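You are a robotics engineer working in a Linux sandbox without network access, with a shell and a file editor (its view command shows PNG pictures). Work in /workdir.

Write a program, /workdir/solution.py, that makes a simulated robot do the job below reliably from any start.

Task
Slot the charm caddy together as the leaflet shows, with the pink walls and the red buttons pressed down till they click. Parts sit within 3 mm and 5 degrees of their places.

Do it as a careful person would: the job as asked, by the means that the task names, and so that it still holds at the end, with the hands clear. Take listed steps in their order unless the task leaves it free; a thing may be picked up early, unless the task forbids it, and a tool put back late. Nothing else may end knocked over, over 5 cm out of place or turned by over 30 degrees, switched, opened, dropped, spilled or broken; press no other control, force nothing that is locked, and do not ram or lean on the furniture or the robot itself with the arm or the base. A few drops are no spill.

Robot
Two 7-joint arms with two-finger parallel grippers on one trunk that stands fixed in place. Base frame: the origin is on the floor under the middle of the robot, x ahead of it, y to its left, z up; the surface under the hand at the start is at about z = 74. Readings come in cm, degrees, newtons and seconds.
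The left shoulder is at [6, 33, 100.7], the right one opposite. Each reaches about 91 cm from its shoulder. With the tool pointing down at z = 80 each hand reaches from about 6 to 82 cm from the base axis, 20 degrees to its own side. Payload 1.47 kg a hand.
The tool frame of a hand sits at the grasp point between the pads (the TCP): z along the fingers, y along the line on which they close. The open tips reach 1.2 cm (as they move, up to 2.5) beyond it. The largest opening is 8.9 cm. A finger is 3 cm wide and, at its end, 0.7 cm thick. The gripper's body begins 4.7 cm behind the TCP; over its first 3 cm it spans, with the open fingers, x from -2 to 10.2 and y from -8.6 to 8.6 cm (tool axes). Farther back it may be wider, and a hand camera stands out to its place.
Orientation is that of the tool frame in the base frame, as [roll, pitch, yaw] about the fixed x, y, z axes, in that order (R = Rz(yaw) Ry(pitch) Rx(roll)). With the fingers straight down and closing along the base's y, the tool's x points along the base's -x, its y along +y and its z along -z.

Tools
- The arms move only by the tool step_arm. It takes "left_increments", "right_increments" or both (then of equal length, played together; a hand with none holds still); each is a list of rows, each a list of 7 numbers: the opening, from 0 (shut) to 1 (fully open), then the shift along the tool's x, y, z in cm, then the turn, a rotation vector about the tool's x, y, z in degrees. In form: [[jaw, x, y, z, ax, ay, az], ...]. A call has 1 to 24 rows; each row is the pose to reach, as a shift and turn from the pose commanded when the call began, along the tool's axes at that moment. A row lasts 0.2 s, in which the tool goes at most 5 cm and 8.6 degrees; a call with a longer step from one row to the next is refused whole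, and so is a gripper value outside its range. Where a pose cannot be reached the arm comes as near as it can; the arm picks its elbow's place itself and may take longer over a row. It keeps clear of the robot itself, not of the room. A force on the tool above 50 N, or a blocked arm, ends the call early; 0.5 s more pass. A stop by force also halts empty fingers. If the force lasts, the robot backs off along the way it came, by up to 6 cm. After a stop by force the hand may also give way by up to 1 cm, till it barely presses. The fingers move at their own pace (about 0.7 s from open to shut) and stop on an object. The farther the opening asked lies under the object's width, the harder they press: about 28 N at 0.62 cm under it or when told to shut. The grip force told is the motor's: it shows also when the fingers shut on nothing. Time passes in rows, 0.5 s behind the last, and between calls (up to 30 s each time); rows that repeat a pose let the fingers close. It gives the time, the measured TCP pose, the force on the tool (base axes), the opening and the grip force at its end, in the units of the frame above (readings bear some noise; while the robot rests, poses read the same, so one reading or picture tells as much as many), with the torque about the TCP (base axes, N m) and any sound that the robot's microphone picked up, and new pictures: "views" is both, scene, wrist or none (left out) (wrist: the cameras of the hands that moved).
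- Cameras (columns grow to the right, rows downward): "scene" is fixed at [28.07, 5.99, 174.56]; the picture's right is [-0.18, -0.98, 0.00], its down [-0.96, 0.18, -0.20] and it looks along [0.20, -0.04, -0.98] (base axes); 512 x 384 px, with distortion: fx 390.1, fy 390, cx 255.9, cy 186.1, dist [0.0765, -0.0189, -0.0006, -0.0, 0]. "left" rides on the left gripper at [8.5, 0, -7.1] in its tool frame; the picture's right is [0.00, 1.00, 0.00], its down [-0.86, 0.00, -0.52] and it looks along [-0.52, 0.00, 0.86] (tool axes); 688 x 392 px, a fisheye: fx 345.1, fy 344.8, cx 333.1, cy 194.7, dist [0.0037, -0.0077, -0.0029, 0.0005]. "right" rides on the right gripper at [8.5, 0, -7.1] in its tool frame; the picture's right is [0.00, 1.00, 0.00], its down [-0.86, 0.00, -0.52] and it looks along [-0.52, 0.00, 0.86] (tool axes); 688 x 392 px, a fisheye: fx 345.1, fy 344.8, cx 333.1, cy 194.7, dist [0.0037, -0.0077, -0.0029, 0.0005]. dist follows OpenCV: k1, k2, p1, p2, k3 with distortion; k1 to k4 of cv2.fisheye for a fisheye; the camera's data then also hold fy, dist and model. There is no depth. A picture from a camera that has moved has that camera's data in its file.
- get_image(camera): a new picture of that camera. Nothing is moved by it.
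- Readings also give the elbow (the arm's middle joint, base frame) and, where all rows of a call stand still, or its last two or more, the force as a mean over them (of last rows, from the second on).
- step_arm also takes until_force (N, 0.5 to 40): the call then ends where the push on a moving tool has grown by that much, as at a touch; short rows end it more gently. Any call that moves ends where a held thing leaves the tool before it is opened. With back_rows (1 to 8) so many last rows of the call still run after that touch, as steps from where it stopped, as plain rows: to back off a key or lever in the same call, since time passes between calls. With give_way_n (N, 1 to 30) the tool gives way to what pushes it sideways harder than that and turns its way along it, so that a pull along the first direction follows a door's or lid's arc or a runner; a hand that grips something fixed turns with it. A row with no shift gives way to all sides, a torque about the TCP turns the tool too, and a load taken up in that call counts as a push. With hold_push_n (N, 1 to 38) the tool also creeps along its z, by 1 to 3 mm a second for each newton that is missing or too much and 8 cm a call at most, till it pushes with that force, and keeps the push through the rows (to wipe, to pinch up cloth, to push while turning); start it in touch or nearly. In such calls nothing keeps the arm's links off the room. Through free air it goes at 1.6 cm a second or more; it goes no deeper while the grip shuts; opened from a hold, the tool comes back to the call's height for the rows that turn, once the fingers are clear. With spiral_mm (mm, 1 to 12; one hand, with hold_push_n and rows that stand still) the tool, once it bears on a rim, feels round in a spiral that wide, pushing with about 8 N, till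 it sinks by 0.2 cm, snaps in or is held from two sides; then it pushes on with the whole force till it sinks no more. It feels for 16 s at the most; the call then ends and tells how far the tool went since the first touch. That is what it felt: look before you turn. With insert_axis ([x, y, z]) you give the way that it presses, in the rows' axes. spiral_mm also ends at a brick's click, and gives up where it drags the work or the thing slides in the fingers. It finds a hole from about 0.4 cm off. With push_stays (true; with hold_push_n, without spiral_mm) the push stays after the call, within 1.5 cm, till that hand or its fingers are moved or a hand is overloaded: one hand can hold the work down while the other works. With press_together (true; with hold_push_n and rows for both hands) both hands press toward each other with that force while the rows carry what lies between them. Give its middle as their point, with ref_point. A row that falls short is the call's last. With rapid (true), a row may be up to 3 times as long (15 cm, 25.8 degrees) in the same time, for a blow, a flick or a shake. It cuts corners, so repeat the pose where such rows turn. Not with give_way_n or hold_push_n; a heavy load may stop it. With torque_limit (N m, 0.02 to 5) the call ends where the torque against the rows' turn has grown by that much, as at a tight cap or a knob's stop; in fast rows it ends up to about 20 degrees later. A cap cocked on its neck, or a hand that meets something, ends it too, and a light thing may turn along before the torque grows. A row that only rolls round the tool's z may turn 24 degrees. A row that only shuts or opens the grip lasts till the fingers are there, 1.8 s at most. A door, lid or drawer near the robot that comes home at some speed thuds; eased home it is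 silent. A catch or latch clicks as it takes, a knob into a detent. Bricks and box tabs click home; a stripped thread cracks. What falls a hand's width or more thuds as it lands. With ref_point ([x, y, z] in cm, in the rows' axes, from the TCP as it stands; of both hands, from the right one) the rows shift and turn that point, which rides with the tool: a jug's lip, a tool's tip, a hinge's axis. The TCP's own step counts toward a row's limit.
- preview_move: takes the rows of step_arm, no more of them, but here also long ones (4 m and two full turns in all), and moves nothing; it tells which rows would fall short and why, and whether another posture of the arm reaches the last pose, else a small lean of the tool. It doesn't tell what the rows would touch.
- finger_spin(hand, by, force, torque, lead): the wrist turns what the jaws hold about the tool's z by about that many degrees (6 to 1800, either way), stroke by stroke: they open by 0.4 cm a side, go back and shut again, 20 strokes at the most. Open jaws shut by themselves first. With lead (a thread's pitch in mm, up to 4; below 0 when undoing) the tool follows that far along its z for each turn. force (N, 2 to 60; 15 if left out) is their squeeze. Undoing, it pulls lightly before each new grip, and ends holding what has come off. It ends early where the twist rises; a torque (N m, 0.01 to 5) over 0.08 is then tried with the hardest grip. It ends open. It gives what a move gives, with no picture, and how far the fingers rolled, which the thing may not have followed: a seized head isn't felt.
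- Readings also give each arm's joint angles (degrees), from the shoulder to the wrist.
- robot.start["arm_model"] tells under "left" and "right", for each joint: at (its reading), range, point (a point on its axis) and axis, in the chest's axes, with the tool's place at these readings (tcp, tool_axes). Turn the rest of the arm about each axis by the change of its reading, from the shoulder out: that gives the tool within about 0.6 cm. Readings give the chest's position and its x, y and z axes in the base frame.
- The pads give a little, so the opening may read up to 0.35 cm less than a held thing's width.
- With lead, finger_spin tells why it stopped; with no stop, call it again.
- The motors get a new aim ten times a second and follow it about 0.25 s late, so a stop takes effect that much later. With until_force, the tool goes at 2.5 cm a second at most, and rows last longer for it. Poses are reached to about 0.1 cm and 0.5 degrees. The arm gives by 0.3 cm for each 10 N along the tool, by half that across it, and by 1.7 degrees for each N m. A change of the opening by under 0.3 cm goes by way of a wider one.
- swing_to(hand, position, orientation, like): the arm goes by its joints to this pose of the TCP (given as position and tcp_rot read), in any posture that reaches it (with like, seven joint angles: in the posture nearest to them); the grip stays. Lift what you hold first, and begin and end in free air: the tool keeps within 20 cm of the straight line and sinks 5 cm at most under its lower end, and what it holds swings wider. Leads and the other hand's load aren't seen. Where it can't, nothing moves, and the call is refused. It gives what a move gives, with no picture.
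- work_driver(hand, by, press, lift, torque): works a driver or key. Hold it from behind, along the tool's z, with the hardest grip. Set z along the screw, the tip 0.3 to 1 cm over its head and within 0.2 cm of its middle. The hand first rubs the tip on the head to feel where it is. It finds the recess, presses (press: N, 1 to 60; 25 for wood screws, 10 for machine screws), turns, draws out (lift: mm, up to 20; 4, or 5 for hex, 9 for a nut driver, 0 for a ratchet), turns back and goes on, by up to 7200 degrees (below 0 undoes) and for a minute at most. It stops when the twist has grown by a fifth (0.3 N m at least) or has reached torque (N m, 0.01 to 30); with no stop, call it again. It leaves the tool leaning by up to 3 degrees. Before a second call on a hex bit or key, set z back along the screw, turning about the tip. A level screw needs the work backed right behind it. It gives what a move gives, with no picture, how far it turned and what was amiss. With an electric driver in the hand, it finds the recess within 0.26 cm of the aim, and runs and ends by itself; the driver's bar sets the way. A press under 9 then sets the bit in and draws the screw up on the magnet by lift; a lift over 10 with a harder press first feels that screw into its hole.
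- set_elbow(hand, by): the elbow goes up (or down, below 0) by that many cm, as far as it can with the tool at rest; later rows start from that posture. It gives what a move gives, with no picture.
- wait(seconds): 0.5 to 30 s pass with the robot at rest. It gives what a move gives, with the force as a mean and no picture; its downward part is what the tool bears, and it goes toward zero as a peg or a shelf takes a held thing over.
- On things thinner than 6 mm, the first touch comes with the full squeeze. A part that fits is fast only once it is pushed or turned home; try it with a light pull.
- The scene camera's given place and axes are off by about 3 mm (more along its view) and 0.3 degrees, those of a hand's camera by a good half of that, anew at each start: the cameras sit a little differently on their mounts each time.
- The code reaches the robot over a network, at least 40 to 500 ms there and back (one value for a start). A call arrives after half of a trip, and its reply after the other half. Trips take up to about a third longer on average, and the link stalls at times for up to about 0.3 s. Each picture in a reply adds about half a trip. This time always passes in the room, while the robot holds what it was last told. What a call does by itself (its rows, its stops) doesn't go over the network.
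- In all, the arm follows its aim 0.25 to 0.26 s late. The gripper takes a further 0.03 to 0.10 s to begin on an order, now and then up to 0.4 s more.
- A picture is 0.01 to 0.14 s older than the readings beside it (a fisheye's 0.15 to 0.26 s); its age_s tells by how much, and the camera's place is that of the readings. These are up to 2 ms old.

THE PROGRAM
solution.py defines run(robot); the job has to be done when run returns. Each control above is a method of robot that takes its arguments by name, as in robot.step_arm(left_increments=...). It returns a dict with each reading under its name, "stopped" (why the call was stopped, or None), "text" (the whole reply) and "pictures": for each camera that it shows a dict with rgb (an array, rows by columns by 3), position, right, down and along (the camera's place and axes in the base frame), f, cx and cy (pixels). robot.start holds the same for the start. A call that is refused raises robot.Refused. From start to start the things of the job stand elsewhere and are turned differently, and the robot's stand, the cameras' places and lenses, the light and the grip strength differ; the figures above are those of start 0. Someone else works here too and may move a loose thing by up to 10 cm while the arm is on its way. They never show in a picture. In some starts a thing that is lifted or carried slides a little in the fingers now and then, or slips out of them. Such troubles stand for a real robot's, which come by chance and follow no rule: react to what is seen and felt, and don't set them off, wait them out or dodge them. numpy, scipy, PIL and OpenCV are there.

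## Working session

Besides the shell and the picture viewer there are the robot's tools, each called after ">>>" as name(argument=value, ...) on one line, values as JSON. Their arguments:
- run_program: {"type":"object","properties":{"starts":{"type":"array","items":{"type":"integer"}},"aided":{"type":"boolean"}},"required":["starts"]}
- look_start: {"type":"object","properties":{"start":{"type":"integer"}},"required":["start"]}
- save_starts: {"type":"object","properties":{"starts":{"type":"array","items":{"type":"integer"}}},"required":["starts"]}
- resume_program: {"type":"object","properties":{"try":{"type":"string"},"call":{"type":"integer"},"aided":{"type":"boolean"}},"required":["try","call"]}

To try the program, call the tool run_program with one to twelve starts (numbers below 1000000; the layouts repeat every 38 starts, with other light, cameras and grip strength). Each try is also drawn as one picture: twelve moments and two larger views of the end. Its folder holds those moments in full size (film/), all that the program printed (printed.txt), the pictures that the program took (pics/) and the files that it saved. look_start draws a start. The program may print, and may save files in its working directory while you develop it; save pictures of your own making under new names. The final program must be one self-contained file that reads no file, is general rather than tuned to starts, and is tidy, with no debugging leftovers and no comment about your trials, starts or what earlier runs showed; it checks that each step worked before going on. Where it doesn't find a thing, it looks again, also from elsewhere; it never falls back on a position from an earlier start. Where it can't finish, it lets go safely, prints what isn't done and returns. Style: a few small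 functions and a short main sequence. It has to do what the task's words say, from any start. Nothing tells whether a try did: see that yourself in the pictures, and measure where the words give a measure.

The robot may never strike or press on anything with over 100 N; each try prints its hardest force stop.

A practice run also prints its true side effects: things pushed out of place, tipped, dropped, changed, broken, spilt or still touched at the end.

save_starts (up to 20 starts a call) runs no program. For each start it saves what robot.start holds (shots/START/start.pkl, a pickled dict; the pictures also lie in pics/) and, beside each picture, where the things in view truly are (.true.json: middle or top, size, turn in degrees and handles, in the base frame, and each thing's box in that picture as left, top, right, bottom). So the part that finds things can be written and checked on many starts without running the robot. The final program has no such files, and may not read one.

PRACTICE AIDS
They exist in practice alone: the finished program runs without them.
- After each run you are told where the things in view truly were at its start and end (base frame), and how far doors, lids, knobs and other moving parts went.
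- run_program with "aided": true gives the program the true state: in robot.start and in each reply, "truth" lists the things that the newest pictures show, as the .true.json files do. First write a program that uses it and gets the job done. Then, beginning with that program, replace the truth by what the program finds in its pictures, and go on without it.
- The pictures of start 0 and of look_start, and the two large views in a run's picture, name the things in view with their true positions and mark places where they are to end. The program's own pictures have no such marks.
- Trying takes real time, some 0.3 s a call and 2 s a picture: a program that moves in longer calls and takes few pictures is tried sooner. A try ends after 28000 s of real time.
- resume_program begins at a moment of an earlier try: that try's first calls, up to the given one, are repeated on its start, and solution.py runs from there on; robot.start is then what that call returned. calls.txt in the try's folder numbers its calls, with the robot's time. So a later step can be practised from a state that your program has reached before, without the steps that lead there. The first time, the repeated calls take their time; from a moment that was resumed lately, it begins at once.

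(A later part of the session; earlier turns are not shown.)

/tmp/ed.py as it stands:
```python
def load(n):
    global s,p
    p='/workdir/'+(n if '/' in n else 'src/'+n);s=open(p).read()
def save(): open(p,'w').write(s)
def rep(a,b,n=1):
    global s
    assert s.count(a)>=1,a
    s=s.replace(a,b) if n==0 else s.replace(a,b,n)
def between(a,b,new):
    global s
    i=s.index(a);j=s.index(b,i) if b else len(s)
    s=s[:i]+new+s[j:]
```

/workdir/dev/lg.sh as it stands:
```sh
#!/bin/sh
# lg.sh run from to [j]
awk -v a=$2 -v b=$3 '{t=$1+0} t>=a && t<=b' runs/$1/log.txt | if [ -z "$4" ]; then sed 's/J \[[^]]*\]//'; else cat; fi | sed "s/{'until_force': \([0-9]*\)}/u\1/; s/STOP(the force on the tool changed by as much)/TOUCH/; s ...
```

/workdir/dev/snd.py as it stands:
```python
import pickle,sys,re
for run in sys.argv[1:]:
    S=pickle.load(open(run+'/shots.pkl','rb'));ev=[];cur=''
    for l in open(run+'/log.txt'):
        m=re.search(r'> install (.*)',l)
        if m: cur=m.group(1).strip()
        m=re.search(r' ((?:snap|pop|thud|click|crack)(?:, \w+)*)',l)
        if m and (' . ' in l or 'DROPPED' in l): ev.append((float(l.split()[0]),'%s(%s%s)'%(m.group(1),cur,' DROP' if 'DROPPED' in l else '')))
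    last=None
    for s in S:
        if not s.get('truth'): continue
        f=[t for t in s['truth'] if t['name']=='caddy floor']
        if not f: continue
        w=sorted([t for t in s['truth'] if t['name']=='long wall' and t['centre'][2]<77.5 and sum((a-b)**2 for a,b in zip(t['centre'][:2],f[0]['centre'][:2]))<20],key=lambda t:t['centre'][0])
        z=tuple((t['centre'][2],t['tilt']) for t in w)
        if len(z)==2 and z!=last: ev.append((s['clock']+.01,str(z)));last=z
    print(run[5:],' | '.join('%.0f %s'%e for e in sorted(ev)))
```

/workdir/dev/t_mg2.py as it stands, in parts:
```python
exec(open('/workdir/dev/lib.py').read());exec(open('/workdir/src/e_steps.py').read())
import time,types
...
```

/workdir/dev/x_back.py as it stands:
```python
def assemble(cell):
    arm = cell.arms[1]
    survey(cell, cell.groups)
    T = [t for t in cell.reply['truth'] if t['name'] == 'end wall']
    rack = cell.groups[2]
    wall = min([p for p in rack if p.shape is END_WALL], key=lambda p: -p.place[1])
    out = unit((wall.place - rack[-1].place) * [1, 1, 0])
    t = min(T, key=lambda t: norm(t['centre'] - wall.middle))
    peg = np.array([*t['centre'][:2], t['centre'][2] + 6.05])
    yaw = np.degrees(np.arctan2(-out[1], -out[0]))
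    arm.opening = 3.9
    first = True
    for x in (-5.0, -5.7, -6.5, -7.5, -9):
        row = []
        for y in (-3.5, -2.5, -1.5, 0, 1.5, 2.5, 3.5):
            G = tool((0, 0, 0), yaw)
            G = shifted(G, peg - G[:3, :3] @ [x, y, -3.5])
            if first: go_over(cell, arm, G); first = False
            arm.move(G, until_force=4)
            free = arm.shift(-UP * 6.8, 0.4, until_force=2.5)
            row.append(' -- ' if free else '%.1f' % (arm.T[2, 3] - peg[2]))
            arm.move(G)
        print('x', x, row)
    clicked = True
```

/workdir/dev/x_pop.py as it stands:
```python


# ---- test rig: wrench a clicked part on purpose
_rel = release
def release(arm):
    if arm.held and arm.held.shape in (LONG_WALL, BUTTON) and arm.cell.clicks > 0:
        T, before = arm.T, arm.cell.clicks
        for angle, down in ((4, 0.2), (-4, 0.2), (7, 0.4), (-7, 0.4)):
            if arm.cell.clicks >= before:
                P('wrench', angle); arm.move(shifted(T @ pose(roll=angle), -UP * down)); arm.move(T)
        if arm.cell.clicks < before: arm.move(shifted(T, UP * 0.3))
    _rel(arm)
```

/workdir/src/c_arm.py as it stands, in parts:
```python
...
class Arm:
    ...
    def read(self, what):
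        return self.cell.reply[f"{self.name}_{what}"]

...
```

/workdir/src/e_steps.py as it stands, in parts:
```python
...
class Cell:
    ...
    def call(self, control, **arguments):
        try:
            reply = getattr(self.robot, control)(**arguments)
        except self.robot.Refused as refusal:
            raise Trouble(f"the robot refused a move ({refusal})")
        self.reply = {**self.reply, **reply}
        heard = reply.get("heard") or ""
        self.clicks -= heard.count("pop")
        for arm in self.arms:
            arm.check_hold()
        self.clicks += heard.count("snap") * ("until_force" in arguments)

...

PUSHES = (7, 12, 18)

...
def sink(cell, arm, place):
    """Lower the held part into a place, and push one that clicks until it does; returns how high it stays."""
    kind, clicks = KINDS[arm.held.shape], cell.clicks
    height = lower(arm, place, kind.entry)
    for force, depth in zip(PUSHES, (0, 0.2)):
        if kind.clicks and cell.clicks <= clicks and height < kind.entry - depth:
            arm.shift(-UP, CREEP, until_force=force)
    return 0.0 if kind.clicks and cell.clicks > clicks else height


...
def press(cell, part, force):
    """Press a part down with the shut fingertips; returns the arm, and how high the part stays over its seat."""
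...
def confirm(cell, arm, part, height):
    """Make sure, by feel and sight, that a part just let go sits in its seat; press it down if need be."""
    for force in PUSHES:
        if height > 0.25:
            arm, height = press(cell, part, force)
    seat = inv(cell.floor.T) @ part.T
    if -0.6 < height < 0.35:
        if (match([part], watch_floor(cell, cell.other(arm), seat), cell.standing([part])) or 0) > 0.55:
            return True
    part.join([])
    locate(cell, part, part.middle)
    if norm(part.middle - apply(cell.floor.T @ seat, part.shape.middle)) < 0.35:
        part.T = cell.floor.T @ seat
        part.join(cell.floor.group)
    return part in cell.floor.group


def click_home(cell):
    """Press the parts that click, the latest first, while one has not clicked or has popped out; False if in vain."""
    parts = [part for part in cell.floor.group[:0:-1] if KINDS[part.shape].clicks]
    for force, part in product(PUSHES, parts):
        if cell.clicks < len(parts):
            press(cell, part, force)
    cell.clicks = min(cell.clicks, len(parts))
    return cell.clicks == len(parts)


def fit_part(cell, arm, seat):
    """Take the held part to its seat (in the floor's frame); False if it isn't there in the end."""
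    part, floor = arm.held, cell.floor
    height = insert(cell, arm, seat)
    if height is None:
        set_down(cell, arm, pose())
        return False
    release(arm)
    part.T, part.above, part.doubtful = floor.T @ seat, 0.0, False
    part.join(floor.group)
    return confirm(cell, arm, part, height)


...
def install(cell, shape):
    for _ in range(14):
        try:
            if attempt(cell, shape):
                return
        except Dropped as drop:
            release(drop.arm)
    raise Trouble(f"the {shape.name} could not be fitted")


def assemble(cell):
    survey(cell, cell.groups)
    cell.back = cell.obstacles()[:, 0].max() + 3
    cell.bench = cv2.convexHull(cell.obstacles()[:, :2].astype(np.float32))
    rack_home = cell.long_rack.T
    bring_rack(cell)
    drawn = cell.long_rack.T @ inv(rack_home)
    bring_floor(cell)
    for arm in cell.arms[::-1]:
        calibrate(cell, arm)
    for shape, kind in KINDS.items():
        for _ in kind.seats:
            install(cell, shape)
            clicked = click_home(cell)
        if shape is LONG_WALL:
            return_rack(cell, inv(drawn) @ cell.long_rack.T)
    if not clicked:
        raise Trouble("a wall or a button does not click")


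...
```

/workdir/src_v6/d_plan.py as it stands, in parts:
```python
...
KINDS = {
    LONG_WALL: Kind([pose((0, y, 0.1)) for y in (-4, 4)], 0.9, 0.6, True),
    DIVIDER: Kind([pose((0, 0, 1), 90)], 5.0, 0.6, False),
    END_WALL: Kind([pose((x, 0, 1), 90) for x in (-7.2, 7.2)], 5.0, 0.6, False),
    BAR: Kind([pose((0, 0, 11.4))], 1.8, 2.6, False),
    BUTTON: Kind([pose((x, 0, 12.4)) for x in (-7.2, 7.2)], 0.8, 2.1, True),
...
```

```bash
cd /workdir && python3 dev/snd.py runs/022_* | cut -c1-1500; for r in 022_start37 022_start26; do echo $r; dev/lg.sh $r 0 3000 | grep -E "pop|snap|click_home|< press|DROP|confirm [TF]|> install" | sed 's/held ERR.*//' | cut -c1-130 | head -75; done
```

```text
022_start26 615 thud(long wall DROP) | 1052 snap(long wall) | 1112 snap(long wall) | 1126 ((77.1, 0), (77.1, 0)) | 1391 snap(button) | 1397 pop(button) | 1399 snap(button) | 1521 pop, pop(button) | 1537 snap(button) | 1553 snap(button) | 1600 snap(button) | 1610 snap(button)
022_start37 127 snap(long wall) | 198 snap(long wall) | 212 ((77.1, 0), (77.1, 0)) | 532 snap(button) | 538 pop(button) | 540 snap(button) | 762 snap(button) | 772 pop(button) | 773 snap(button)
022_start37
 64.8 > install long wall
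 127.4 . l 20 [61.88 7.77 79.48] y93 e0.52/0.3 F [0.5, 1.5, -1.4] g0.63 u4 TOUCH snap 
 142.7 < confirm True
 142.7 click_home True clicks 1
 142.7 > install long wall
 197.7 . l 19 [53.87 7.22 79.54] y93 e0.51/0.4 F [0.0, 0.8, -0.1] g0.58 u4 TOUCH snap 
 212.4 < confirm True
 212.4 click_home True clicks 2
 212.4 > install divider
 277.0 < confirm True
 277.0 click_home True clicks 2
 277.0 > install end wall
 375.7 < confirm True
 375.7 click_home True clicks 2
 375.7 > install end wall
 429.8 < confirm True
 429.8 click_home True clicks 2
 429.8 > install handle bar
 487.0 < confirm True
 487.0 click_home True clicks 2
 487.0 > install button
 531.8 . r 18 [58.22 0.04 89.21] y92 e0.66/0.2 F [0.1, -0.3, -1.0] g2.06 u4 TOUCH snap 
 538.4 . r 4 [58.29 0.12 89.15] y92 e0.36/0.4 F [-2.4, -0.7, 6.5] g2.06 pop 
 539.9 . r 4 [58.35 -0.05 89.07] y91 e0.21/0.7 F [1.5, 1.0, 3.1] g2.06 snap 
 544.5 < confirm True
 566.6 < press 0.07999999999998408
 586.4 < press -0.04999999999999716
 601.5 < press -0.04999999999999716
 621.2 < press 0.07999999999998408
 641.5 < press -0.04000000000000625
 657.1 < press -0.04000000000000625
 677.8 < press 0.07999999999998408
 699.0 < press -0.04999999999999716
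 715.4 < press -0.01999999999999602
 715.4 click_home False clicks 2
 715.4 > install button
 762.4 . l 19 [58.27 14.24 89.07] y90 e0.64/0.1 F [0.4, -0.7, 0.6] g2.08 u4 TOUCH snap 
 771.6 . l 4 [58.64 14.31 89.11] y91 e0.58/0.8 F [1.0, -0.7, 17.2] g2.06 SHORT pop 
 772.9 . l 3 [58.35 14.26 89. ] y91 e0.11/0.7 F [2.6, 1.0, 15.9] g2.06 snap 
 777.9 < confirm True
 797.4 < press 0.07999999999998408
 818.7 < press 0.04999999999998295
 839.2 < press -0.22776201349752512
 855.3 < press -0.22776201349752512
 871.6 < press 0.07999999999998408
 890.6 < press 0.06999999999999318
 911.8 < press -0.25776201349751204
 928.1 < press -0.16776201349752284
 945.3 < press 0.07999999999998408
 965.1 < press 0.03999999999999204
 986.8 < press -0.3177620134975143
1003.8 < press -0.06776201349751432
1003.8 click_home False clicks 2
022_start26
 104.9 > install long wall
 124.5 DROPPED [67.12 38.7 90.83] stopped in row 7 (left hand): the held thing left the tool; the commanded pose is now the measur
 436.3 DROPPED [ 38.54 -30.66 101.23] stopped in row 10 (left hand): the held thing left the tool; the commanded pose is now the m
 614.6 DROPPED [68.24 12.9 91.05] None thud
 665.4 DROPPED [67.35 13.32 83.33] None None
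 854.7 DROPPED [74.32 21.57 87.69] stopped in row 7 (left hand): the held thing left the tool; the commanded pose is now the measu
1051.7 . l 19 [68.05 13.05 79.52] y-80 e0.54/0.1 F [0.1, -0.3, -1.6] g0.59 u4 TOUCH snap 
1066.0 < confirm True
1066.0 click_home True clicks 1
1066.0 > install long wall
1112.4 . l 19 [59.88 11.72 79.63] y100 e0.54/0.2 F [-0.7, 0.5, -0.2] g0.58 u4 TOUCH snap 
1126.4 < confirm True
1126.4 click_home True clicks 2
1126.4 > install divider
1187.8 < confirm True
1187.8 click_home True clicks 2
1187.8 > install end wall
1240.6 < confirm True
1240.6 click_home True clicks 2
1240.6 > install end wall
1296.6 < confirm True
1296.6 click_home True clicks 2
1296.6 > install handle bar
1346.8 < confirm True
1346.8 click_home True clicks 2
1346.8 > install button
1391.1 . l 19 [64.95 5.41 89.2 ] y29 e0.60/0.3 F [0.2, 0.1, 1.5] g2.03 u4 TOUCH snap 
1397.4 . l 4 [65.09 5.44 89.19] y29 e0.42/0.2 F [-1.6, 2.3, 8.8] g2.03 pop 
1398.8 . l 4 [65.02 5.38 89.08] y29 e0.14/0.5 F [2.0, -0.6, 6.8] g2.03 snap 
1403.4 < confirm True
1419.1 < press 0.07999999999998408
1437.0 < press -0.04000000000000625
1452.2 < press -0.030000000000001137
1469.7 < press 0.07999999999998408
1488.1 < press -0.04999999999999716
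1503.9 < press -0.030000000000001137
1520.9 . l 15 [65.01 5.42 90.39] y8 e1.54/0.8 F [0.1, -0.5, 1.5] g0.02 u18 TOUCH pop, pop 
1522.7 < press 0.0899999999999892
1537.1 . l 24 [59.39 15.61 82.49] y-172 e1.26/0.3 F [-1.4, -0.2, 0.2] g0.02 u4 TOUCH snap 
1542.0 < press -0.04000000000000625
1553.2 . l 24 [67.25 16.8 82.47] y-171 e1.35/0.3 F [-0.3, 0.8, 1.4] g0.02 u4 TOUCH snap 
1558.3 < press -0.04000000000000625
1558.3 click_home False clicks 2
1558.3 > install button
1600.2 . l 19 [63.42 19.4 89.28] y99 e0.63/0.4 F [-1.4, -0.6, 0.2] g2.06 u4 TOUCH snap 
1610.4 . l 3 [63.31 19.37 89.06] y99 e0.25/0.4 F [0.2, 0.0, 4.8] g2.07 snap 
1614.5 < confirm True
1631.5 < press 0.04999999999998295
1642.2 < press 0.05999999999998806
1660.9 < press -0.19776201349752398
1676.9 < press -0.24776201349752114
1693.2 < press 0.05999999999998806
1704.4 < press 0.05999999999998806
1723.8 < press -0.22776201349752512
1740.6 < press -0.18776201349751886
1757.2 < press 0.04999999999998295
1769.9 < press 0.06999999999999318
1790.1 < press -0.24776201349752114
1807.3 < press -0.16776201349752284
1807.3 click_home False clicks 3
```

```bash
cd /workdir && grep -hE " snap" runs/01[2-9]*/log.txt runs/020*/log.txt | grep -v "until_force\|DROPPED" | sed 's/J \[[^]]*\]//; s/  */ /g' | cut -c1-150 | head; dev/lg.sh 022_start26 104 1052 | grep -v "pic \| \. \|lookout\|set_elbow\|hollow" | sed 's/ERR\[floor.*//' | cut -c1-170 | head -120
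```

```text
 104.9 fit_mount agree 0.96
 104.9 < calibrate (array([ 0.16, -0. , 0.25]), array([-0.15, 0.05, 0.04]), '
 104.9 > install long wall
 104.9 choose long wall left cost 0.1 lean 0 open 2.6 at [66.79 38.52 80.6 ] y-87.9 in part [0. 0. 5.4] goal [68.23 12.84 79.5 ] y-81.0
 104.9 > take_aim left long wall 
 110.2 sighting match 0.93 [67.05 38.69 75.2 ] y-87.8 ERR[long wall [ 0.11 -0.05 0.05] 0.2 tilt0] ERR[long wall [ 0.11 -0.05 0.05] 0.2 tilt0]
 114.0 sighting match 0.91 [67.16 38.53 75.2 ] y-88.0 ERR[long wall [0.27 0.05 0.05] -0.0 tilt0]
 115.5 < take_aim TrueERR[long wall [0.16 0.05 0.05] -0.1 tilt0]
 122.4 grip True
 122.4 > insert left 
 124.5 DROPPED [67.12 38.7 90.83] stopped in row 7 (left hand): the held thing left the tool; the commanded pose is now the measured one None
 127.8 > locate long wall 
 139.1 find_fallen True [69.35 37.81 78.28] tilt 61 ERR[long wall [-0.09 -0.08 -0.1 ] 0.8 tilt61]
 159.3 find_fallen True [69.39 37.83 78.29] tilt 61 ERR[long wall [-0.07 -0.09 -0.07] 0.4 tilt61]
 159.3 < locate [69.39 37.83 78.29] up [0.87 0.03 0.48] above 0 ERR[long wall [-0.07 -0.09 -0.07] 0.4 tilt61]
 159.3 choose long wall left cost 1263.8 lean 19 open 2.6 at [70.83 42.74 79.2 ] y-87.6 in part [4.86 0. 4.79] goal [68.99 8.04 78.89] y99.0
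 159.3 choose long wall left cost 90.0 lean 0 open 6.7 at [69.56 44.44 79.44] y91.7 in part [6.6 0.78 3.83] goal [69.56 44.44 79.44] y91.7
 159.3 > make_room long wall
 159.3 choose long wall left cost 1263.8 lean 19 open 2.6 at [70.83 42.74 79.2 ] y-87.6 in part [4.86 0. 4.79] goal [68.99 8.04 78.89] y99.0
 159.3 choose long wall left cost 8.5 lean 0 open 6.7 at [69.56 44.44 79.44] y91.7 in part [6.6 0.78 3.83] goal [69.56 44.44 79.44] y91.7
 159.3 choose long wall left cost 1263.8 lean 19 open 2.6 at [70.83 42.74 79.2 ] y-87.6 in part [4.86 0. 4.79] goal [68.99 8.04 78.89] y99.0
 159.3 choose long wall left cost 8.5 lean 0 open 6.7 at [69.56 44.44 79.44] y91.7 in part [6.6 0.78 3.83] goal [69.56 44.44 79.44] y91.7
 159.3 choose long wall left cost 9.4 lean 0 open 1.5 at [72.36 38.98 82.5 ] y-88.2 in part [0. 0. 7.3] goal [72.36 38.98 82.5 ] y-88.2
 159.3 > take_aim left long wall 
 175.5 sighting match 0.92 [72.46 38.93 75.2 ] y-88.0 ERR[long wall [ 0.08 0.15 -0.05] 0.0 tilt5] 
 178.7 sighting match 0.90 [72.52 38.91 75.2 ] y-88.0 ERR[long wall [ 0.09 0.21 -0.05] -0.0 tilt5]
 180.3 < take_aim TrueERR[long wall [ 0.09 0.19 -0.05] -0.1 tilt5]
 187.5 grip True
 187.5 > set_down left 
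 187.5 free_place [50. 0. 74.] y120.0 tool [50.04 -0.06 81.42] y120.0 room 3.5
 205.8 lower -0.03
 209.2 < make_room True
 209.2 > locate long wall 
 222.3 find_fallen True [69.88 37.81 77.29] tilt 93 ERR[long wall [-0.09 -0.01 -0.03] -2.3 tilt90]
 240.3 find_fallen True [69.89 37.82 77.25] tilt 92 ERR[long wall [-0.08 -0.05 -0.01] -3.9 tilt90]
 240.3 < locate [69.89 37.82 77.25] up [ 1. 0.04 -0.03] above 0 ERR[long wall [-0.08 -0.05 -0.01] -3.9 tilt90]
 240.3 > locate long wall 
 264.2 find_fallen True [50.09 -0.14 76.83] tilt 0 ERR[long wall [-0.03 0.03 -0.07] -0.2 tilt0]
 288.1 find_fallen True [50.11 -0.06 76.86] tilt 0 ERR[long wall [ 0.03 -0.03 -0.04] -0.3 tilt0]
 288.1 < locate [50.11 -0.06 76.95] up [-0. -0. 1.] above 0 ERR[long wall [ 0.03 -0.03 0.05] -0.3 tilt0]
 288.1 choose long wall left cost 2649.0 lean -1 open 2.6 at [71.54 42.74 77.2 ] y88.1 in part [4.86 0. 4.79] goal [68.99 8.04 78.89] y99.0
 288.1 choose long wall left cost 8.9 lean -10 open 7.0 at [70.61 30.85 79.4 ] y92.2 in part [-6.99 2.18 3.33] goal [70.61 30.85 79.4 ] y92.2
 320.1 grip True
 320.1 > set_right left
 320.1 > hand_over left
 320.1 meeting giver [ 44.45 1.51 100.58] y20.4 taker [ 52. 0. 100.] y-174.0 lean 0
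 342.1 < hand_over True
 342.1 > set_down right 
 342.1 free_place [56. 14. 74.] y90.0 tool [56. 14.01 79.83] y-90.0 room 1.2
 363.2 lower -0.06
 366.4 > locate long wall 
 384.7 find_fallen True [56.05 14.08 76.79] tilt 0 ERR[long wall [ 0.02 -0.05 -0.11] -0.3 tilt0]
 400.4 find_fallen True [56.05 14.08 76.78] tilt 0 ERR[long wall [-0.02 0.05 -0.12] -0.3 tilt0]
 400.4 < locate [56.05 14.08 76.96] up [-0. -0. 1.] above 0 ERR[long wall [-0.02 0.05 0.06] -0.3 tilt0]
 400.4 choose long wall left cost 0.0 lean 0 open 2.6 at [56.05 14.08 79.41] y-90.3 in part [0. 0. 5.4] goal [68.22 12.81 79.5 ] y-81.1
 426.2 grip True
 426.2 > insert left 
 436.3 DROPPED [ 38.54 -30.66 101.23] stopped in row 10 (left hand): the held thing left the tool; the commanded pose is now the measured one None
 439.5 > locate long wall 
 453.1 find_fallen True [66.4 10.63 75.16] tilt 90 ERR[long wall [ 0.07 -0.14 0.02] -18.4 tilt90]
 470.3 find_fallen True [66.43 10.64 75.14] tilt 86 ERR[long wall [ 0.07 -0.16 -0.03] 2.1 tilt90]
 470.3 < locate [66.43 10.64 75.14] up [-0.98 -0.17 0.06] above 0 ERR[long wall [ 0.07 -0.16 -0.03] 2.1 tilt90]
 470.3 choose long wall right cost 307.9 lean -2 open 1.5 at [61.88 15.06 75.36] y-77.9 in part [-5.14 0. 6.69] goal [69.08 7.86 80.79] y99.4
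 470.3 choose long wall left cost 16.0 lean 0 open 7.0 at [67.12 4.06 77.1 ] y99.9 in part [6.6 1.91 3.52] goal [67.12 4.06 77.1 ] y99.9
 501.7 grip True
 501.7 > set_right left
 501.7 > hand_over left
 501.7 meeting giver [58.28 4.75 98.21] y-153.4 taker [ 52. 0. 100.] y-178.2 lean 20
 524.5 < hand_over True
 524.5 > set_down right 
 524.5 free_place [54. 18. 74.] y90.0 tool [54. 17.2 79.6] y-90.0 room 2.2
 545.5 lower 0.05
 548.7 > locate long wall 
 570.7 find_fallen True [54.1 17.89 76.71] tilt 0 ERR[long wall [-0.11 -0. -0.19] 0.2 tilt0]
 588.3 find_fallen True [54.09 17.92 76.76] tilt 0 ERR[long wall [ 0.08 -0.01 -0.14] 0.2 tilt0]
 588.3 < locate [54.09 17.92 76.95] up [0. 0. 1.] above 0 ERR[long wall [ 0.08 -0.01 0.05] 0.2 tilt0]
 588.3 choose long wall left cost 0.0 lean -0 open 2.6 at [54.1 17.92 79.4 ] y-89.8 in part [0. 0. 5.4] goal [68.2 12.91 79.5 ] y-80.8
 610.2 grip True
 610.2 > insert left 
 614.6 DROPPED [68.24 12.9 91.05] None thud
 618.1 > locate long wall 
 629.1 find_fallen True [67.44 13.34 77.81] tilt 1 ERR[long wall [ 0.06 0.03 -0.09] -0.3 tilt0]
 646.0 find_fallen True [67.5 13.36 77.8 ] tilt 1 ERR[long wall [ 0.06 0.09 -0.1 ] -0.2 tilt0]
 646.0 < locate [67.5 13.36 77.8 ] up [-0.01 -0.01 1. ] above 0 ERR[long wall [ 0.06 0.09 -0.1 ] -0.2 tilt0]
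 646.0 choose long wall left cost 0.0 lean 0 open 2.6 at [67.47 13.35 80.25] y-81.2 in part [0. 0. 5.4] goal [68.23 12.95 79.5 ] y-80.7
 665.4 DROPPED [67.35 13.32 83.33] None None
 668.7 > locate long wall 
 679.9 find_fallen True [70.31 13.72 75.14] tilt 110 ERR[long wall [-0.08 -0.06 0.02] -0.3 tilt108]
 697.3 find_fallen True [70.3 13.73 75.1 ] tilt 109 ERR[long wall [-0.06 -0.09 0.02] -0.0 tilt108]
 697.3 < locate [70.3 13.73 75.27] up [ 0.93 0.14 -0.33] above 0 ERR[long wall [-0.06 0.07 -0.03] -0.0 tilt108]
 697.3 choose long wall left cost 2138.1 lean -12 open 2.6 at [70.78 22.04 74.65] y-81.0 in part [8.14 0. 4.79] goal [66.92 20.98 78.89] y99.4
 697.3 choose long wall left cost 38.8 lean 34 open 6.9 at [69.27 23.27 76.7 ] y98.7 in part [9.57 1.5 2.87] goal [69.27 23.27 76.7 ] y98.7
 697.3 > make_room long wall
 697.3 choose long wall left cost 2138.1 lean -12 open 2.6 at [70.78 22.04 74.65] y-81.0 in part [8.14 0. 4.79] goal [66.92 20.98 78.89] y99.4
 697.3 choose long wall left cost 38.8 lean 34 open 6.9 at [69.27 23.27 76.7 ] y98.7 in part [9.57 1.5 2.87] goal [69.27 23.27 76.7 ] y98.7
 697.3 choose long wall left cost 0.1 lean -0 open 0.0 at [70.3 13.73 78.24] y-81.0 in part [-0. 2.8 1.97] goal [73.36 16.31 78.24] y-81.0
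 697.3 > slide long wall 
 724.1 < make_room True
 724.1 > locate long wall 
 737.0 find_fallen True [72.59 15.4 74.24] tilt 90 ERR[long wall [ 0. -0.06 -0.01] 18.9 tilt90]
 757.2 find_fallen True [72.61 15.39 74.22] tilt 90 ERR[long wall [-0.01 -0.08 0.01] 11.5 tilt90]
 757.2 < locate [72.61 15.39 74.33] up [0.99 0.16 0.01] above 0 ERR[long wall [-0.01 0.03 0.01] 11.5 tilt90]
 757.2 choose long wall left cost 2237.7 lean 0 open 2.6 at [73.6 20.76 74.35] y110.5 in part [5.14 0. 4.79] goal [67.38 18.02 78.89] y99.3
 757.2 choose long wall left cost 14.3 lean 20 open 7.0 at [71.6 24.42 76.7 ] y99.3 in part [9.08 2.36 3.42] goal [71.6 24.42 76.7 ] y99.3
 788.0 grip False
 788.0 > locate long wall 
 803.1 find_fallen True [73.53 14.97 74.26] tilt 92 ERR[long wall [-0.03 -0.04 0.03] -1.4 tilt90]
 820.8 find_fallen True [73.53 14.99 74.23] tilt 90 ERR[long wall [-0.01 -0.07 0.03] 5.1 tilt90]
 820.8 < locate [73.53 14.99 74.32] up [ 1. -0.03 -0. ] above 0 ERR[long wall [-0.01 0.02 0.03] 5.1 tilt90]
 820.8 choose long wall left cost 3449.0 lean -0 open 2.6 at [75.2 10.08 74.31] y-86.9 in part [-4.86 0. 4.79] goal [69.02 8.15 78.89] y99.7
 820.8 choose long wall left cost 8.5 lean -0 open 7.0 at [74.19 21.58 76.37] y-91.9 in part [6.6 2.06 3.39] goal [74.19 21.58 76.37] y-91.9
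 852.5 grip True
 852.5 > set_right left
 852.5 > hand_over left
 852.5 meeting giver [58.64 3.1 99.7 ] y180.0 taker [ 52. 0. 100.] y180.0 lean 0
 854.7 DROPPED [74.32 21.57 87.69] stopped in row 7 (left hand): the held thing left the tool; the commanded pose is now the measured one None
 858.4 > locate long wall 
 869.3 find_fallen True [73.63 15.49 74.26] tilt 91 ERR[long wall [-0.11 -0.04 -0.07] -13.8 tilt90]
 886.4 find_fallen True [73.64 15.52 74.22] tilt 89 ERR[long wall [-0.08 -0.07 -0.06] 3.4 tilt90]
 886.4 < locate [73.64 15.52 74.36] up [ 1. -0.02 0.02] above 0 ERR[long wall [-0.08 0.06 -0.06] 3.4 tilt90]
```

View /workdir/runs/022_start26/film.png

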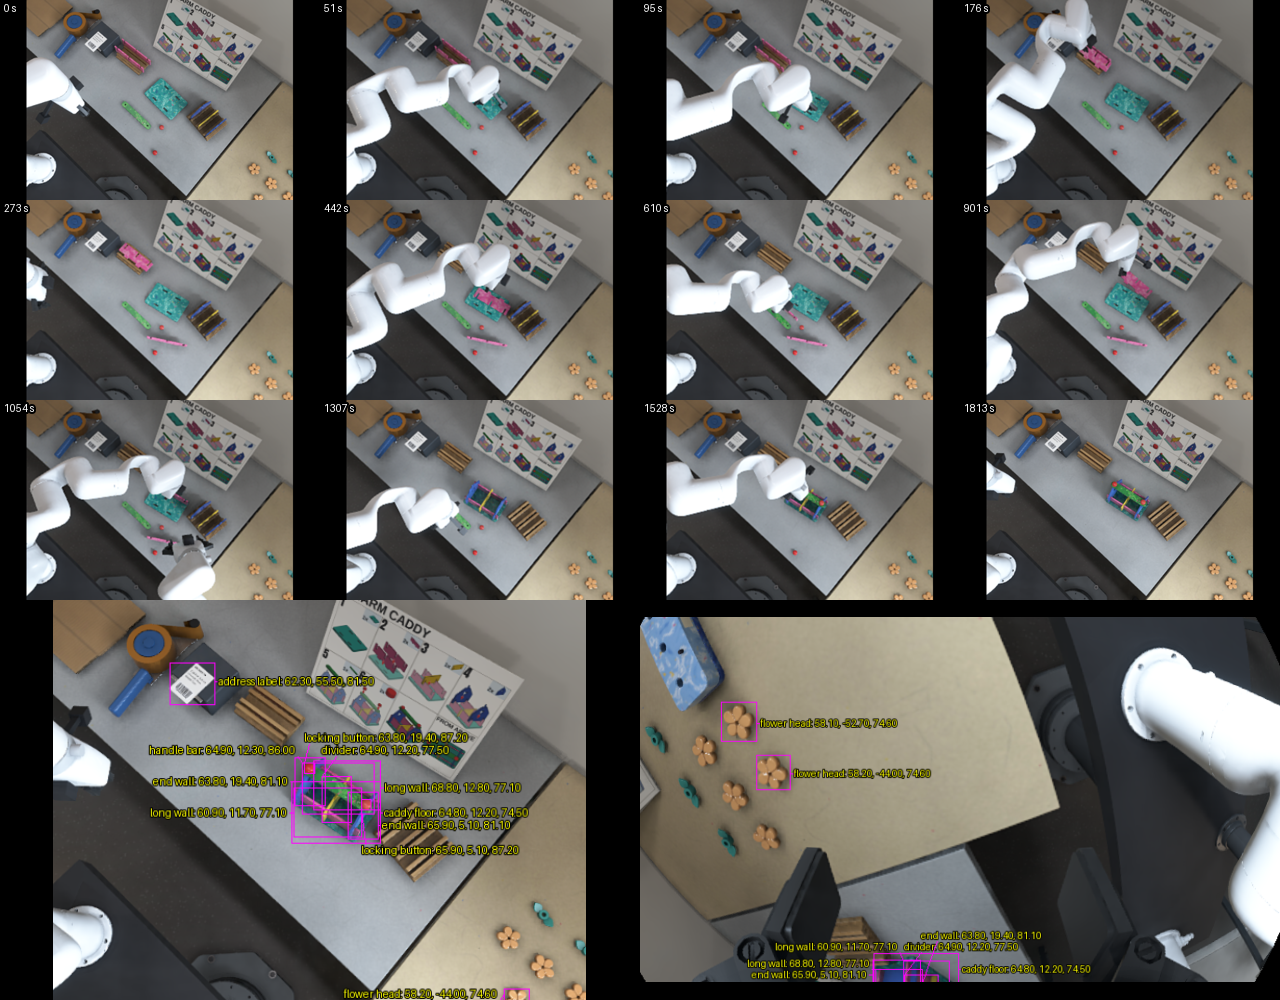

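```bash
cd /workdir && for w in "115 128" "420 437" "604 615" "659 666"; do dev/lg.sh 022_start26 $w | grep -v "pic \|lookout" | cut -c1-150; echo; done; grep -c DROPPED runs/01[2478]*/log.txt runs/02*/log.txt | grep -v ":0"
```

```text
 115.5 . l 3 [67.25 38.61 84.14] y-88 e0.11/0.4 F [0.2, 0.2, 1.2] g2.54 u4 
 115.5 < take_aim TrueERR[long wall [0.16 0.05 0.05] -0.1 tilt0]
 117.5 . l 7 [67.21 38.69 81.48] y-88 e0.14/0.2 F [-0.2, 0.1, 0.0] g2.54 u4 
 119.4 . l 6 [67.05 38.65 80.59] y-88 e0.10/0.2 F [-0.3, -0.8, 0.6] g2.54 u3 
 120.6 . l 2 [67.06 38.65 80.59] y-88 e0.01/0.1 F [0.3, 0.2, 0.6] g0.60 
 122.4 . l 6 [67.19 38.73 83.64] y-88 e0.16/0.2 F [0.6, 1.2, -0.7] g0.60 held ERR[long wall [ 0.19 -0.02 0. ] -0.2 tilt0]
 122.4 grip True
 122.4 > insert left 
 124.5 DROPPED [67.12 38.7 90.83] stopped in row 7 (left hand): the held thing left the tool; the commanded pose is now the measured one None
 125.8 . l 2 [67.12 38.7 90.83] y-88 e0.00/0.0 F [0.1, 0.1, 0.3] g2.39 
 127.8 . l 7 [67.04 38.74 96.86] y-88 e0.09/0.0 F [0.6, -0.1, -0.2] g2.39 
 127.8 > locate long wall 

 420.9 . l 7 [55.94 13.96 80.42] y-90 e0.16/0.2 F [0.0, 0.2, 0.6] g2.57 u4 
 422.9 . l 7 [56.15 14.13 79.45] y-90 e0.12/0.2 F [-0.3, 0.6, -0.3] g2.57 u3 
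 424.3 . l 2 [56.14 14.11 79.47] y-90 e0.03/0.4 F [0.0, 0.6, -0.5] g0.61 
 426.2 . l 6 [56.14 14.24 82.46] y-90 e0.13/0.0 F [-0.4, 0.0, -0.3] g0.61 held ERR[long wall [-0.09 -0.03 0.05] -0.2 tilt1]
 426.2 grip True
 426.2 > insert left 
 428.4 . l 8 [56.13 14.08 90.96] y-90 e0.16/0.0 F [0.1, 0.0, -0.9] g0.61 held ERR[long wall [-0.05 -0.02 0.05] -0.2 tilt1]
 430.4 . l 7 [68.16 12.79 90.9 ] y-82 e0.10/0.5 F [0.6, -0.1, -0.5] g0.61 held ERR[long wall [-0.04 0.03 -0.01] 0.5 tilt0]
 433.7 . l 5 [68.36 12.74 85.46] y-81 e0.18/0.1 F [1.2, 0.3, -0.4] g0.61 u4 held ERR[long wall [-0.09 0.04 -0.05] 0.0 tilt0]
 436.3 DROPPED [ 38.54 -30.66 101.23] stopped in row 10 (left hand): the held thing left the tool; the commanded pose is now the measured one None

 605.1 . l 7 [54.19 18.03 80.34] y-90 e0.15/0.3 F [-0.2, -0.6, -0.3] g2.57 u4 
 606.9 . l 6 [54.05 17.94 79.57] y-90 e0.18/0.5 F [0.3, -0.2, -0.6] g2.57 u3 
 608.4 . l 2 [54.06 17.94 79.58] y-90 e0.01/0.5 F [-0.4, 0.4, 0.5] g0.60 
 610.2 . l 6 [54.04 17.87 82.52] y-90 e0.09/0.0 F [0.4, 0.4, -1.1] g0.60 held ERR[long wall [ 0.04 -0.06 -0.01] -0.1 tilt0]
 610.2 grip True
 610.2 > insert left 
 612.4 . l 8 [54.19 17.84 91.03] y-90 e0.17/0.0 F [-0.4, 0.4, -0.2] g0.60 held ERR[long wall [ 0.07 -0.01 0. ] -0.1 tilt0]
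 614.6 DROPPED [68.24 12.9 91.05] None thud

 660.1 . l 7 [67.55 13.39 81.26] y-81 e0.11/0.2 F [-0.1, -0.3, 0.2] g2.56 u4 
 662.1 . l 7 [67.44 13.41 80.22] y-81 e0.08/0.2 F [0.2, -0.3, 0.3] g2.56 u3 
 663.5 . l 2 [67.43 13.41 80.24] y-82 e0.02/0.5 F [-0.2, -0.1, -0.9] g0.63 
 665.4 DROPPED [67.35 13.32 83.33] None None

runs/012_start2/log.txt:1
runs/014_start7/log.txt:1
runs/017_start13/log.txt:2
runs/017_start14/log.txt:1
runs/018_start26/log.txt:2
runs/020_start31/log.txt:1
runs/020_start33/log.txt:1
runs/020_start35/log.txt:1
runs/022_start26/log.txt:5
```

```bash
cd /workdir && cat > /tmp/e2.py <<'X'
exec(open('/tmp/ed.py').read())
load('e_steps.py')
rep('''heard.count("snap") * ("until_force" in arguments)''','''heard.count("snap")''')
between('def click_home(cell):','def fit_part(','''def click_home(cell):
    """Press the parts that click, the latest first, while one has not clicked or has popped out; False if in vain."""
    parts = [part for part in cell.floor.group[:0:-1] if KINDS[part.shape].clicks]
    for force, part in product((GENTLE, FIRM, GENTLE), parts):
        if cell.clicks < len(parts):
            press(cell, part, force)
    clicked, cell.clicks = cell.clicks >= len(parts), len(parts)
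    return clicked


''')
rep('PUSHES = (7, 12, 18)','GENTLE, FIRM, HARD = 7, 12, 18')
rep('for force, depth in zip(PUSHES, (0, 0.2)):','for force, depth in ((GENTLE, 0), (FIRM, 0.2)):')
rep('for force in PUSHES:','for force in (GENTLE, FIRM, HARD):')
rep('for _ in range(14):','for _ in range(24):')
rep('''    for shape, kind in KINDS.items():
        for _ in kind.seats:
            install(cell, shape)
            clicked = click_home(cell)
''','''    clicked = True
    for shape, kind in KINDS.items():
        for _ in kind.seats:
            install(cell, shape)
            clicked &= click_home(cell)
''')
rep('a wall or a button does not click','a wall or a button was not heard to click')
save()
X
python3 /tmp/e2.py && ./bx.sh dev/x_pop.py && cat dev/inject.py dev/x_all.py
```

```text
# ---- test rig: let go of the held part on purpose after some path length
import random
INJ = dict(at=None, gone=0.0, rng=None, plan=lambda part: None)
_close0 = close_on
def close_on(arm, part, *a):
    r = _close0(arm, part, *a)
    if r:
        if INJ['rng'] is None: INJ['rng'] = random.Random(int(1000 * arm.cell.robot.start['left_position'][0]) + SEED)
        part.count = getattr(part, 'count', 0) + 1
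        INJ['at'], INJ['gone'] = INJ['plan'](part), 0.0
        P('inject at', INJ['at'])
    return r
_call1 = Cell.call
def _c1(self, control, **a):
    hit = None
    for arm in self.arms:
        rows = a.get(arm.name + '_increments')
        if rows and arm.held and INJ['at'] is not None:
            last = np.zeros(3)
            for k, row in enumerate(rows):
                INJ['gone'] += norm(np.array(row[1:4]) - last); last = np.array(row[1:4])
                if INJ['gone'] > INJ['at']:
                    for r in rows[max(0, k - 1):]: r[0] = (arm.read('finger_gap') + 0.7) / FULL_GAP
                    rows[:] = (rows[:k + 2] + [rows[min(k + 1, len(rows) - 1)]] * 2)[:24]
                    INJ['at'], hit = None, arm
                    break
    _call1(self, control, **a)
    if hit: _call1(self, 'step_arm', **{hit.name + '_increments': [[0.0] * 7] * 2}, views='none')
Cell.call = _c1

SEED = 1
def _plan(part):
    seen = INJ.setdefault('seen', [])
    if part.shape in seen or part.shape not in WHICH: return None
    seen.append(part.shape)
    return INJ['rng'].uniform(7, 30)
INJ['plan'] = _plan
WHICH = [LONG_WALL, DIVIDER, END_WALL, BAR, BUTTON]
```

>>> run_program(starts=[28,32,34,36], aided=true)

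```text
start 28: the program ran to its end; ended at 650 s after 322 calls; force stops 0; side effects: none; picture: runs/023_start28/film.png
truly, at the start (base frame, cm): caddy floor middle [64.7, 16.6, 74.5], turned 118.0 degrees; divider middle [65.1, -8.8, 77.7], turned -52.0 degrees; end wall middle [68.2, -12.7, 81.3], turned -52.0 degrees; end wall middle [62.1, -4.8, 81.3], turned -52.0 degrees; handle bar middle [47.9, 31.3, 74.5], turned 62.0 degrees; long wall middle [58.3, 38.6, 78.1], turned -84.0 degrees; long wall middle [63.3, 39.1, 78.1], turned -84.0 degrees; locking button middle [49.6, -7.8, 74.7], turned 59.0 degrees; locking button middle [44.8, 15.3, 74.7], turned 67.0 degrees; flower head middle [53.2, -52.6, 74.6], turned -59.0 degrees; flower head middle [62.2, -52.3, 74.6], turned 34.0 degrees; flower head middle [53.2, -43.9, 74.6], turned 3.0 degrees; flower head middle [62.1, -44.2, 74.6], turned -90.0 degrees; leaf collar middle [71.0, -60.0, 74.7], turned -78.0 degrees; leaf collar middle [71.0, -49.0, 74.7], turned -92.0 degrees; flower head middle [62.2, -35.5, 74.6], turned -28.0 degrees
truly, at the end (base frame, cm): caddy floor middle [57.9, 9.2, 74.5], turned 135.0 degrees; divider middle [57.9, 9.1, 77.5], turned -44.0 degrees; end wall middle [52.8, 14.2, 81.1], turned -44.0 degrees; end wall middle [63.1, 4.1, 81.1], turned -44.0 degrees; handle bar middle [57.9, 9.2, 86.0], turned -44.0 degrees; long wall middle [60.7, 12.0, 77.1], turned -44.0 degrees; long wall middle [55.1, 6.3, 77.1], turned -44.0 degrees; locking button middle [52.8, 14.2, 87.2], turned 65.0 degrees; locking button middle [63.1, 4.1, 87.2], turned 76.0 degrees; flower head middle [53.2, -43.9, 74.6], turned 3.0 degrees; address label middle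 [57.3, 55.5, 81.5], turned -90.0 degrees; flower head middle [53.2, -52.6, 74.6], turned -59.0 degrees; slotted block middle [60.6, 38.8, 75.5], turned -84.0 degrees; label feeder middle [61.1, 55.5, 77.7], turned -90.0 degrees; flower head middle [62.1, -44.2, 74.6], turned -90.0 degrees; flower head middle [62.2, -35.5, 74.6], turned -28.0 degrees
cpu 77 s, pictures 77

start 32: the program ran to its end; ended at 1907 s after 680 calls; force stops 0; side effects: none; picture: runs/023_start32/film.png
truly, at the start (base frame, cm): caddy floor middle [52.4, 0.9, 74.5], turned -98.0 degrees; divider middle [52.8, -18.9, 77.7], turned -91.0 degrees; end wall middle [52.7, -23.9, 81.3], turned -91.0 degrees; end wall middle [52.9, -13.9, 81.3], turned -91.0 degrees; handle bar middle [42.0, 25.4, 74.5], turned 133.0 degrees; long wall middle [54.7, 24.3, 78.1], turned -76.0 degrees; long wall middle [59.5, 25.5, 78.1], turned -76.0 degrees; locking button middle [64.6, -26.5, 74.7], turned -104.0 degrees; locking button middle [76.4, -21.1, 74.7], turned 75.0 degrees; slotted block middle [52.8, -18.9, 75.5], turned -1.0 degrees; slotted block middle [57.1, 24.9, 75.5], turned -76.0 degrees
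truly, at the end (base frame, cm): caddy floor middle [52.6, 0.8, 74.5], turned -98.0 degrees; divider middle [52.7, 0.9, 77.5], turned 82.0 degrees; end wall middle [51.7, -6.3, 81.1], turned -98.0 degrees; end wall middle [53.6, 8.0, 81.1], turned -98.0 degrees; handle bar middle [52.7, 0.8, 86.0], turned 82.0 degrees; long wall middle [56.6, 0.3, 77.1], turned -98.0 degrees; long wall middle [48.7, 1.4, 77.1], turned -98.0 degrees; locking button middle [65.5, -29.2, 75.0], turned -5.0 degrees; locking button middle [76.4, -21.1, 74.7], turned 75.0 degrees; address label middle [57.3, 45.5, 81.5], turned -90.0 degrees; flower head middle [53.2, -53.9, 74.6], turned 3.0 degrees; label feeder middle [61.1, 45.5, 77.7], turned -90.0 degrees; flower head middle [53.2, -62.6, 74.6], turned -59.0 degrees; slotted block middle [57.1, 24.9, 75.5], turned -76.0 degrees; blue tape gun middle [54.9, 60.4, 76.9], turned 10.0 degrees; flower head middle [62.2, -45.5, 74.6], turned -28.0 degrees
Not finished: the button could not be fitted. Still to be fitted: button, button.
cpu 524 s, pictures 204

start 34: the program ran to its end; ended at 850 s after 391 calls; force stops 0; side effects: none; picture: runs/023_start34/film.png
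truly, at the start (base frame, cm): caddy floor middle [60.1, 13.4, 74.5], turned 161.0 degrees; divider middle [57.1, -6.0, 77.7], turned -79.0 degrees; end wall middle [58.0, -10.9, 81.3], turned -79.0 degrees; end wall middle [56.1, -1.1, 81.3], turned -79.0 degrees; handle bar middle [51.1, 41.7, 74.5], turned 91.0 degrees; long wall middle [59.8, 34.6, 78.1], turned -58.0 degrees; long wall middle [64.1, 37.2, 78.1], turned -58.0 degrees; locking button middle [43.3, 7.9, 74.7], turned 78.0 degrees; locking button middle [47.0, -4.5, 74.7], turned 85.0 degrees; slotted block middle [57.1, -6.0, 75.5], turned 11.0 degrees; slotted block middle [61.9, 35.9, 75.5], turned -58.0 degrees; flower head middle [67.2, -35.6, 74.6], turned -28.0 degrees
truly, at the end (base frame, cm): caddy floor middle [60.7, 13.6, 74.5], turned 161.0 degrees; divider middle [60.7, 13.6, 77.5], turned -19.0 degrees; end wall middle [53.9, 16.0, 81.1], turned -19.0 degrees; end wall middle [67.5, 11.2, 81.1], turned -19.0 degrees; handle bar middle [60.7, 13.5, 86.0], turned -19.0 degrees; long wall middle [62.1, 17.3, 77.1], turned -19.0 degrees; long wall middle [59.4, 9.8, 77.1], turned 161.0 degrees; locking button middle [67.5, 11.2, 87.2], turned 122.0 degrees; locking button middle [53.9, 16.0, 87.2], turned 98.0 degrees; flower head middle [58.2, -44.0, 74.6], turned 3.0 degrees; address label middle [62.3, 55.5, 81.5], turned -90.0 degrees; flower head middle [58.1, -52.7, 74.6], turned -59.0 degrees; slotted block middle [61.9, 35.9, 75.5], turned -59.0 degrees; label feeder middle [66.1, 55.5, 77.7], turned -90.0 degrees
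truly, parts that move: brown carton right bottom flap turns from 90 (shut) to 0 (open) degrees: -0 at the start, -0 to -0 on the way, -0 at the end
cpu 116 s, pictures 89

start 36: the program ran to its end; ended at 656 s after 294 calls; force stops 0; side effects: none; picture: runs/023_start36/film.png
truly, at the start (base frame, cm): caddy floor middle [68.0, -9.8, 74.5], turned -78.0 degrees; divider middle [73.6, -29.0, 77.7], turned -90.0 degrees; end wall middle [73.6, -34.0, 81.3], turned -90.0 degrees; end wall middle [73.6, -24.0, 81.3], turned -90.0 degrees; handle bar middle [57.1, 15.9, 74.5], turned -116.0 degrees; long wall middle [67.4, 17.3, 78.1], turned -88.0 degrees; long wall middle [72.4, 17.5, 78.1], turned -88.0 degrees; locking button middle [57.0, 2.7, 74.7], turned 108.0 degrees; locking button middle [55.3, -16.1, 74.7], turned 99.0 degrees; slotted block middle [69.9, 17.4, 75.5], turned -88.0 degrees; address label middle [67.3, 35.5, 81.5], turned -90.0 degrees; label feeder middle [71.1, 35.5, 77.7], turned -90.0 degrees
truly, at the end (base frame, cm): caddy floor middle [62.1, -9.6, 74.5], turned -66.0 degrees; divider middle [62.1, -9.6, 77.5], turned -66.0 degrees; end wall middle [59.1, -3.0, 81.1], turned -66.0 degrees; end wall middle [65.0, -16.2, 81.1], turned -66.0 degrees; handle bar middle [62.0, -9.6, 86.0], turned -66.0 degrees; long wall middle [65.7, -8.0, 77.1], turned -66.0 degrees; long wall middle [58.4, -11.3, 77.1], turned -66.0 degrees; locking button middle [59.1, -3.0, 87.2], turned 97.0 degrees; locking button middle [65.0, -16.2, 87.2], turned 128.0 degrees; address label middle [67.3, 35.5, 81.5], turned -90.0 degrees
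cpu 50 s, pictures 71
```

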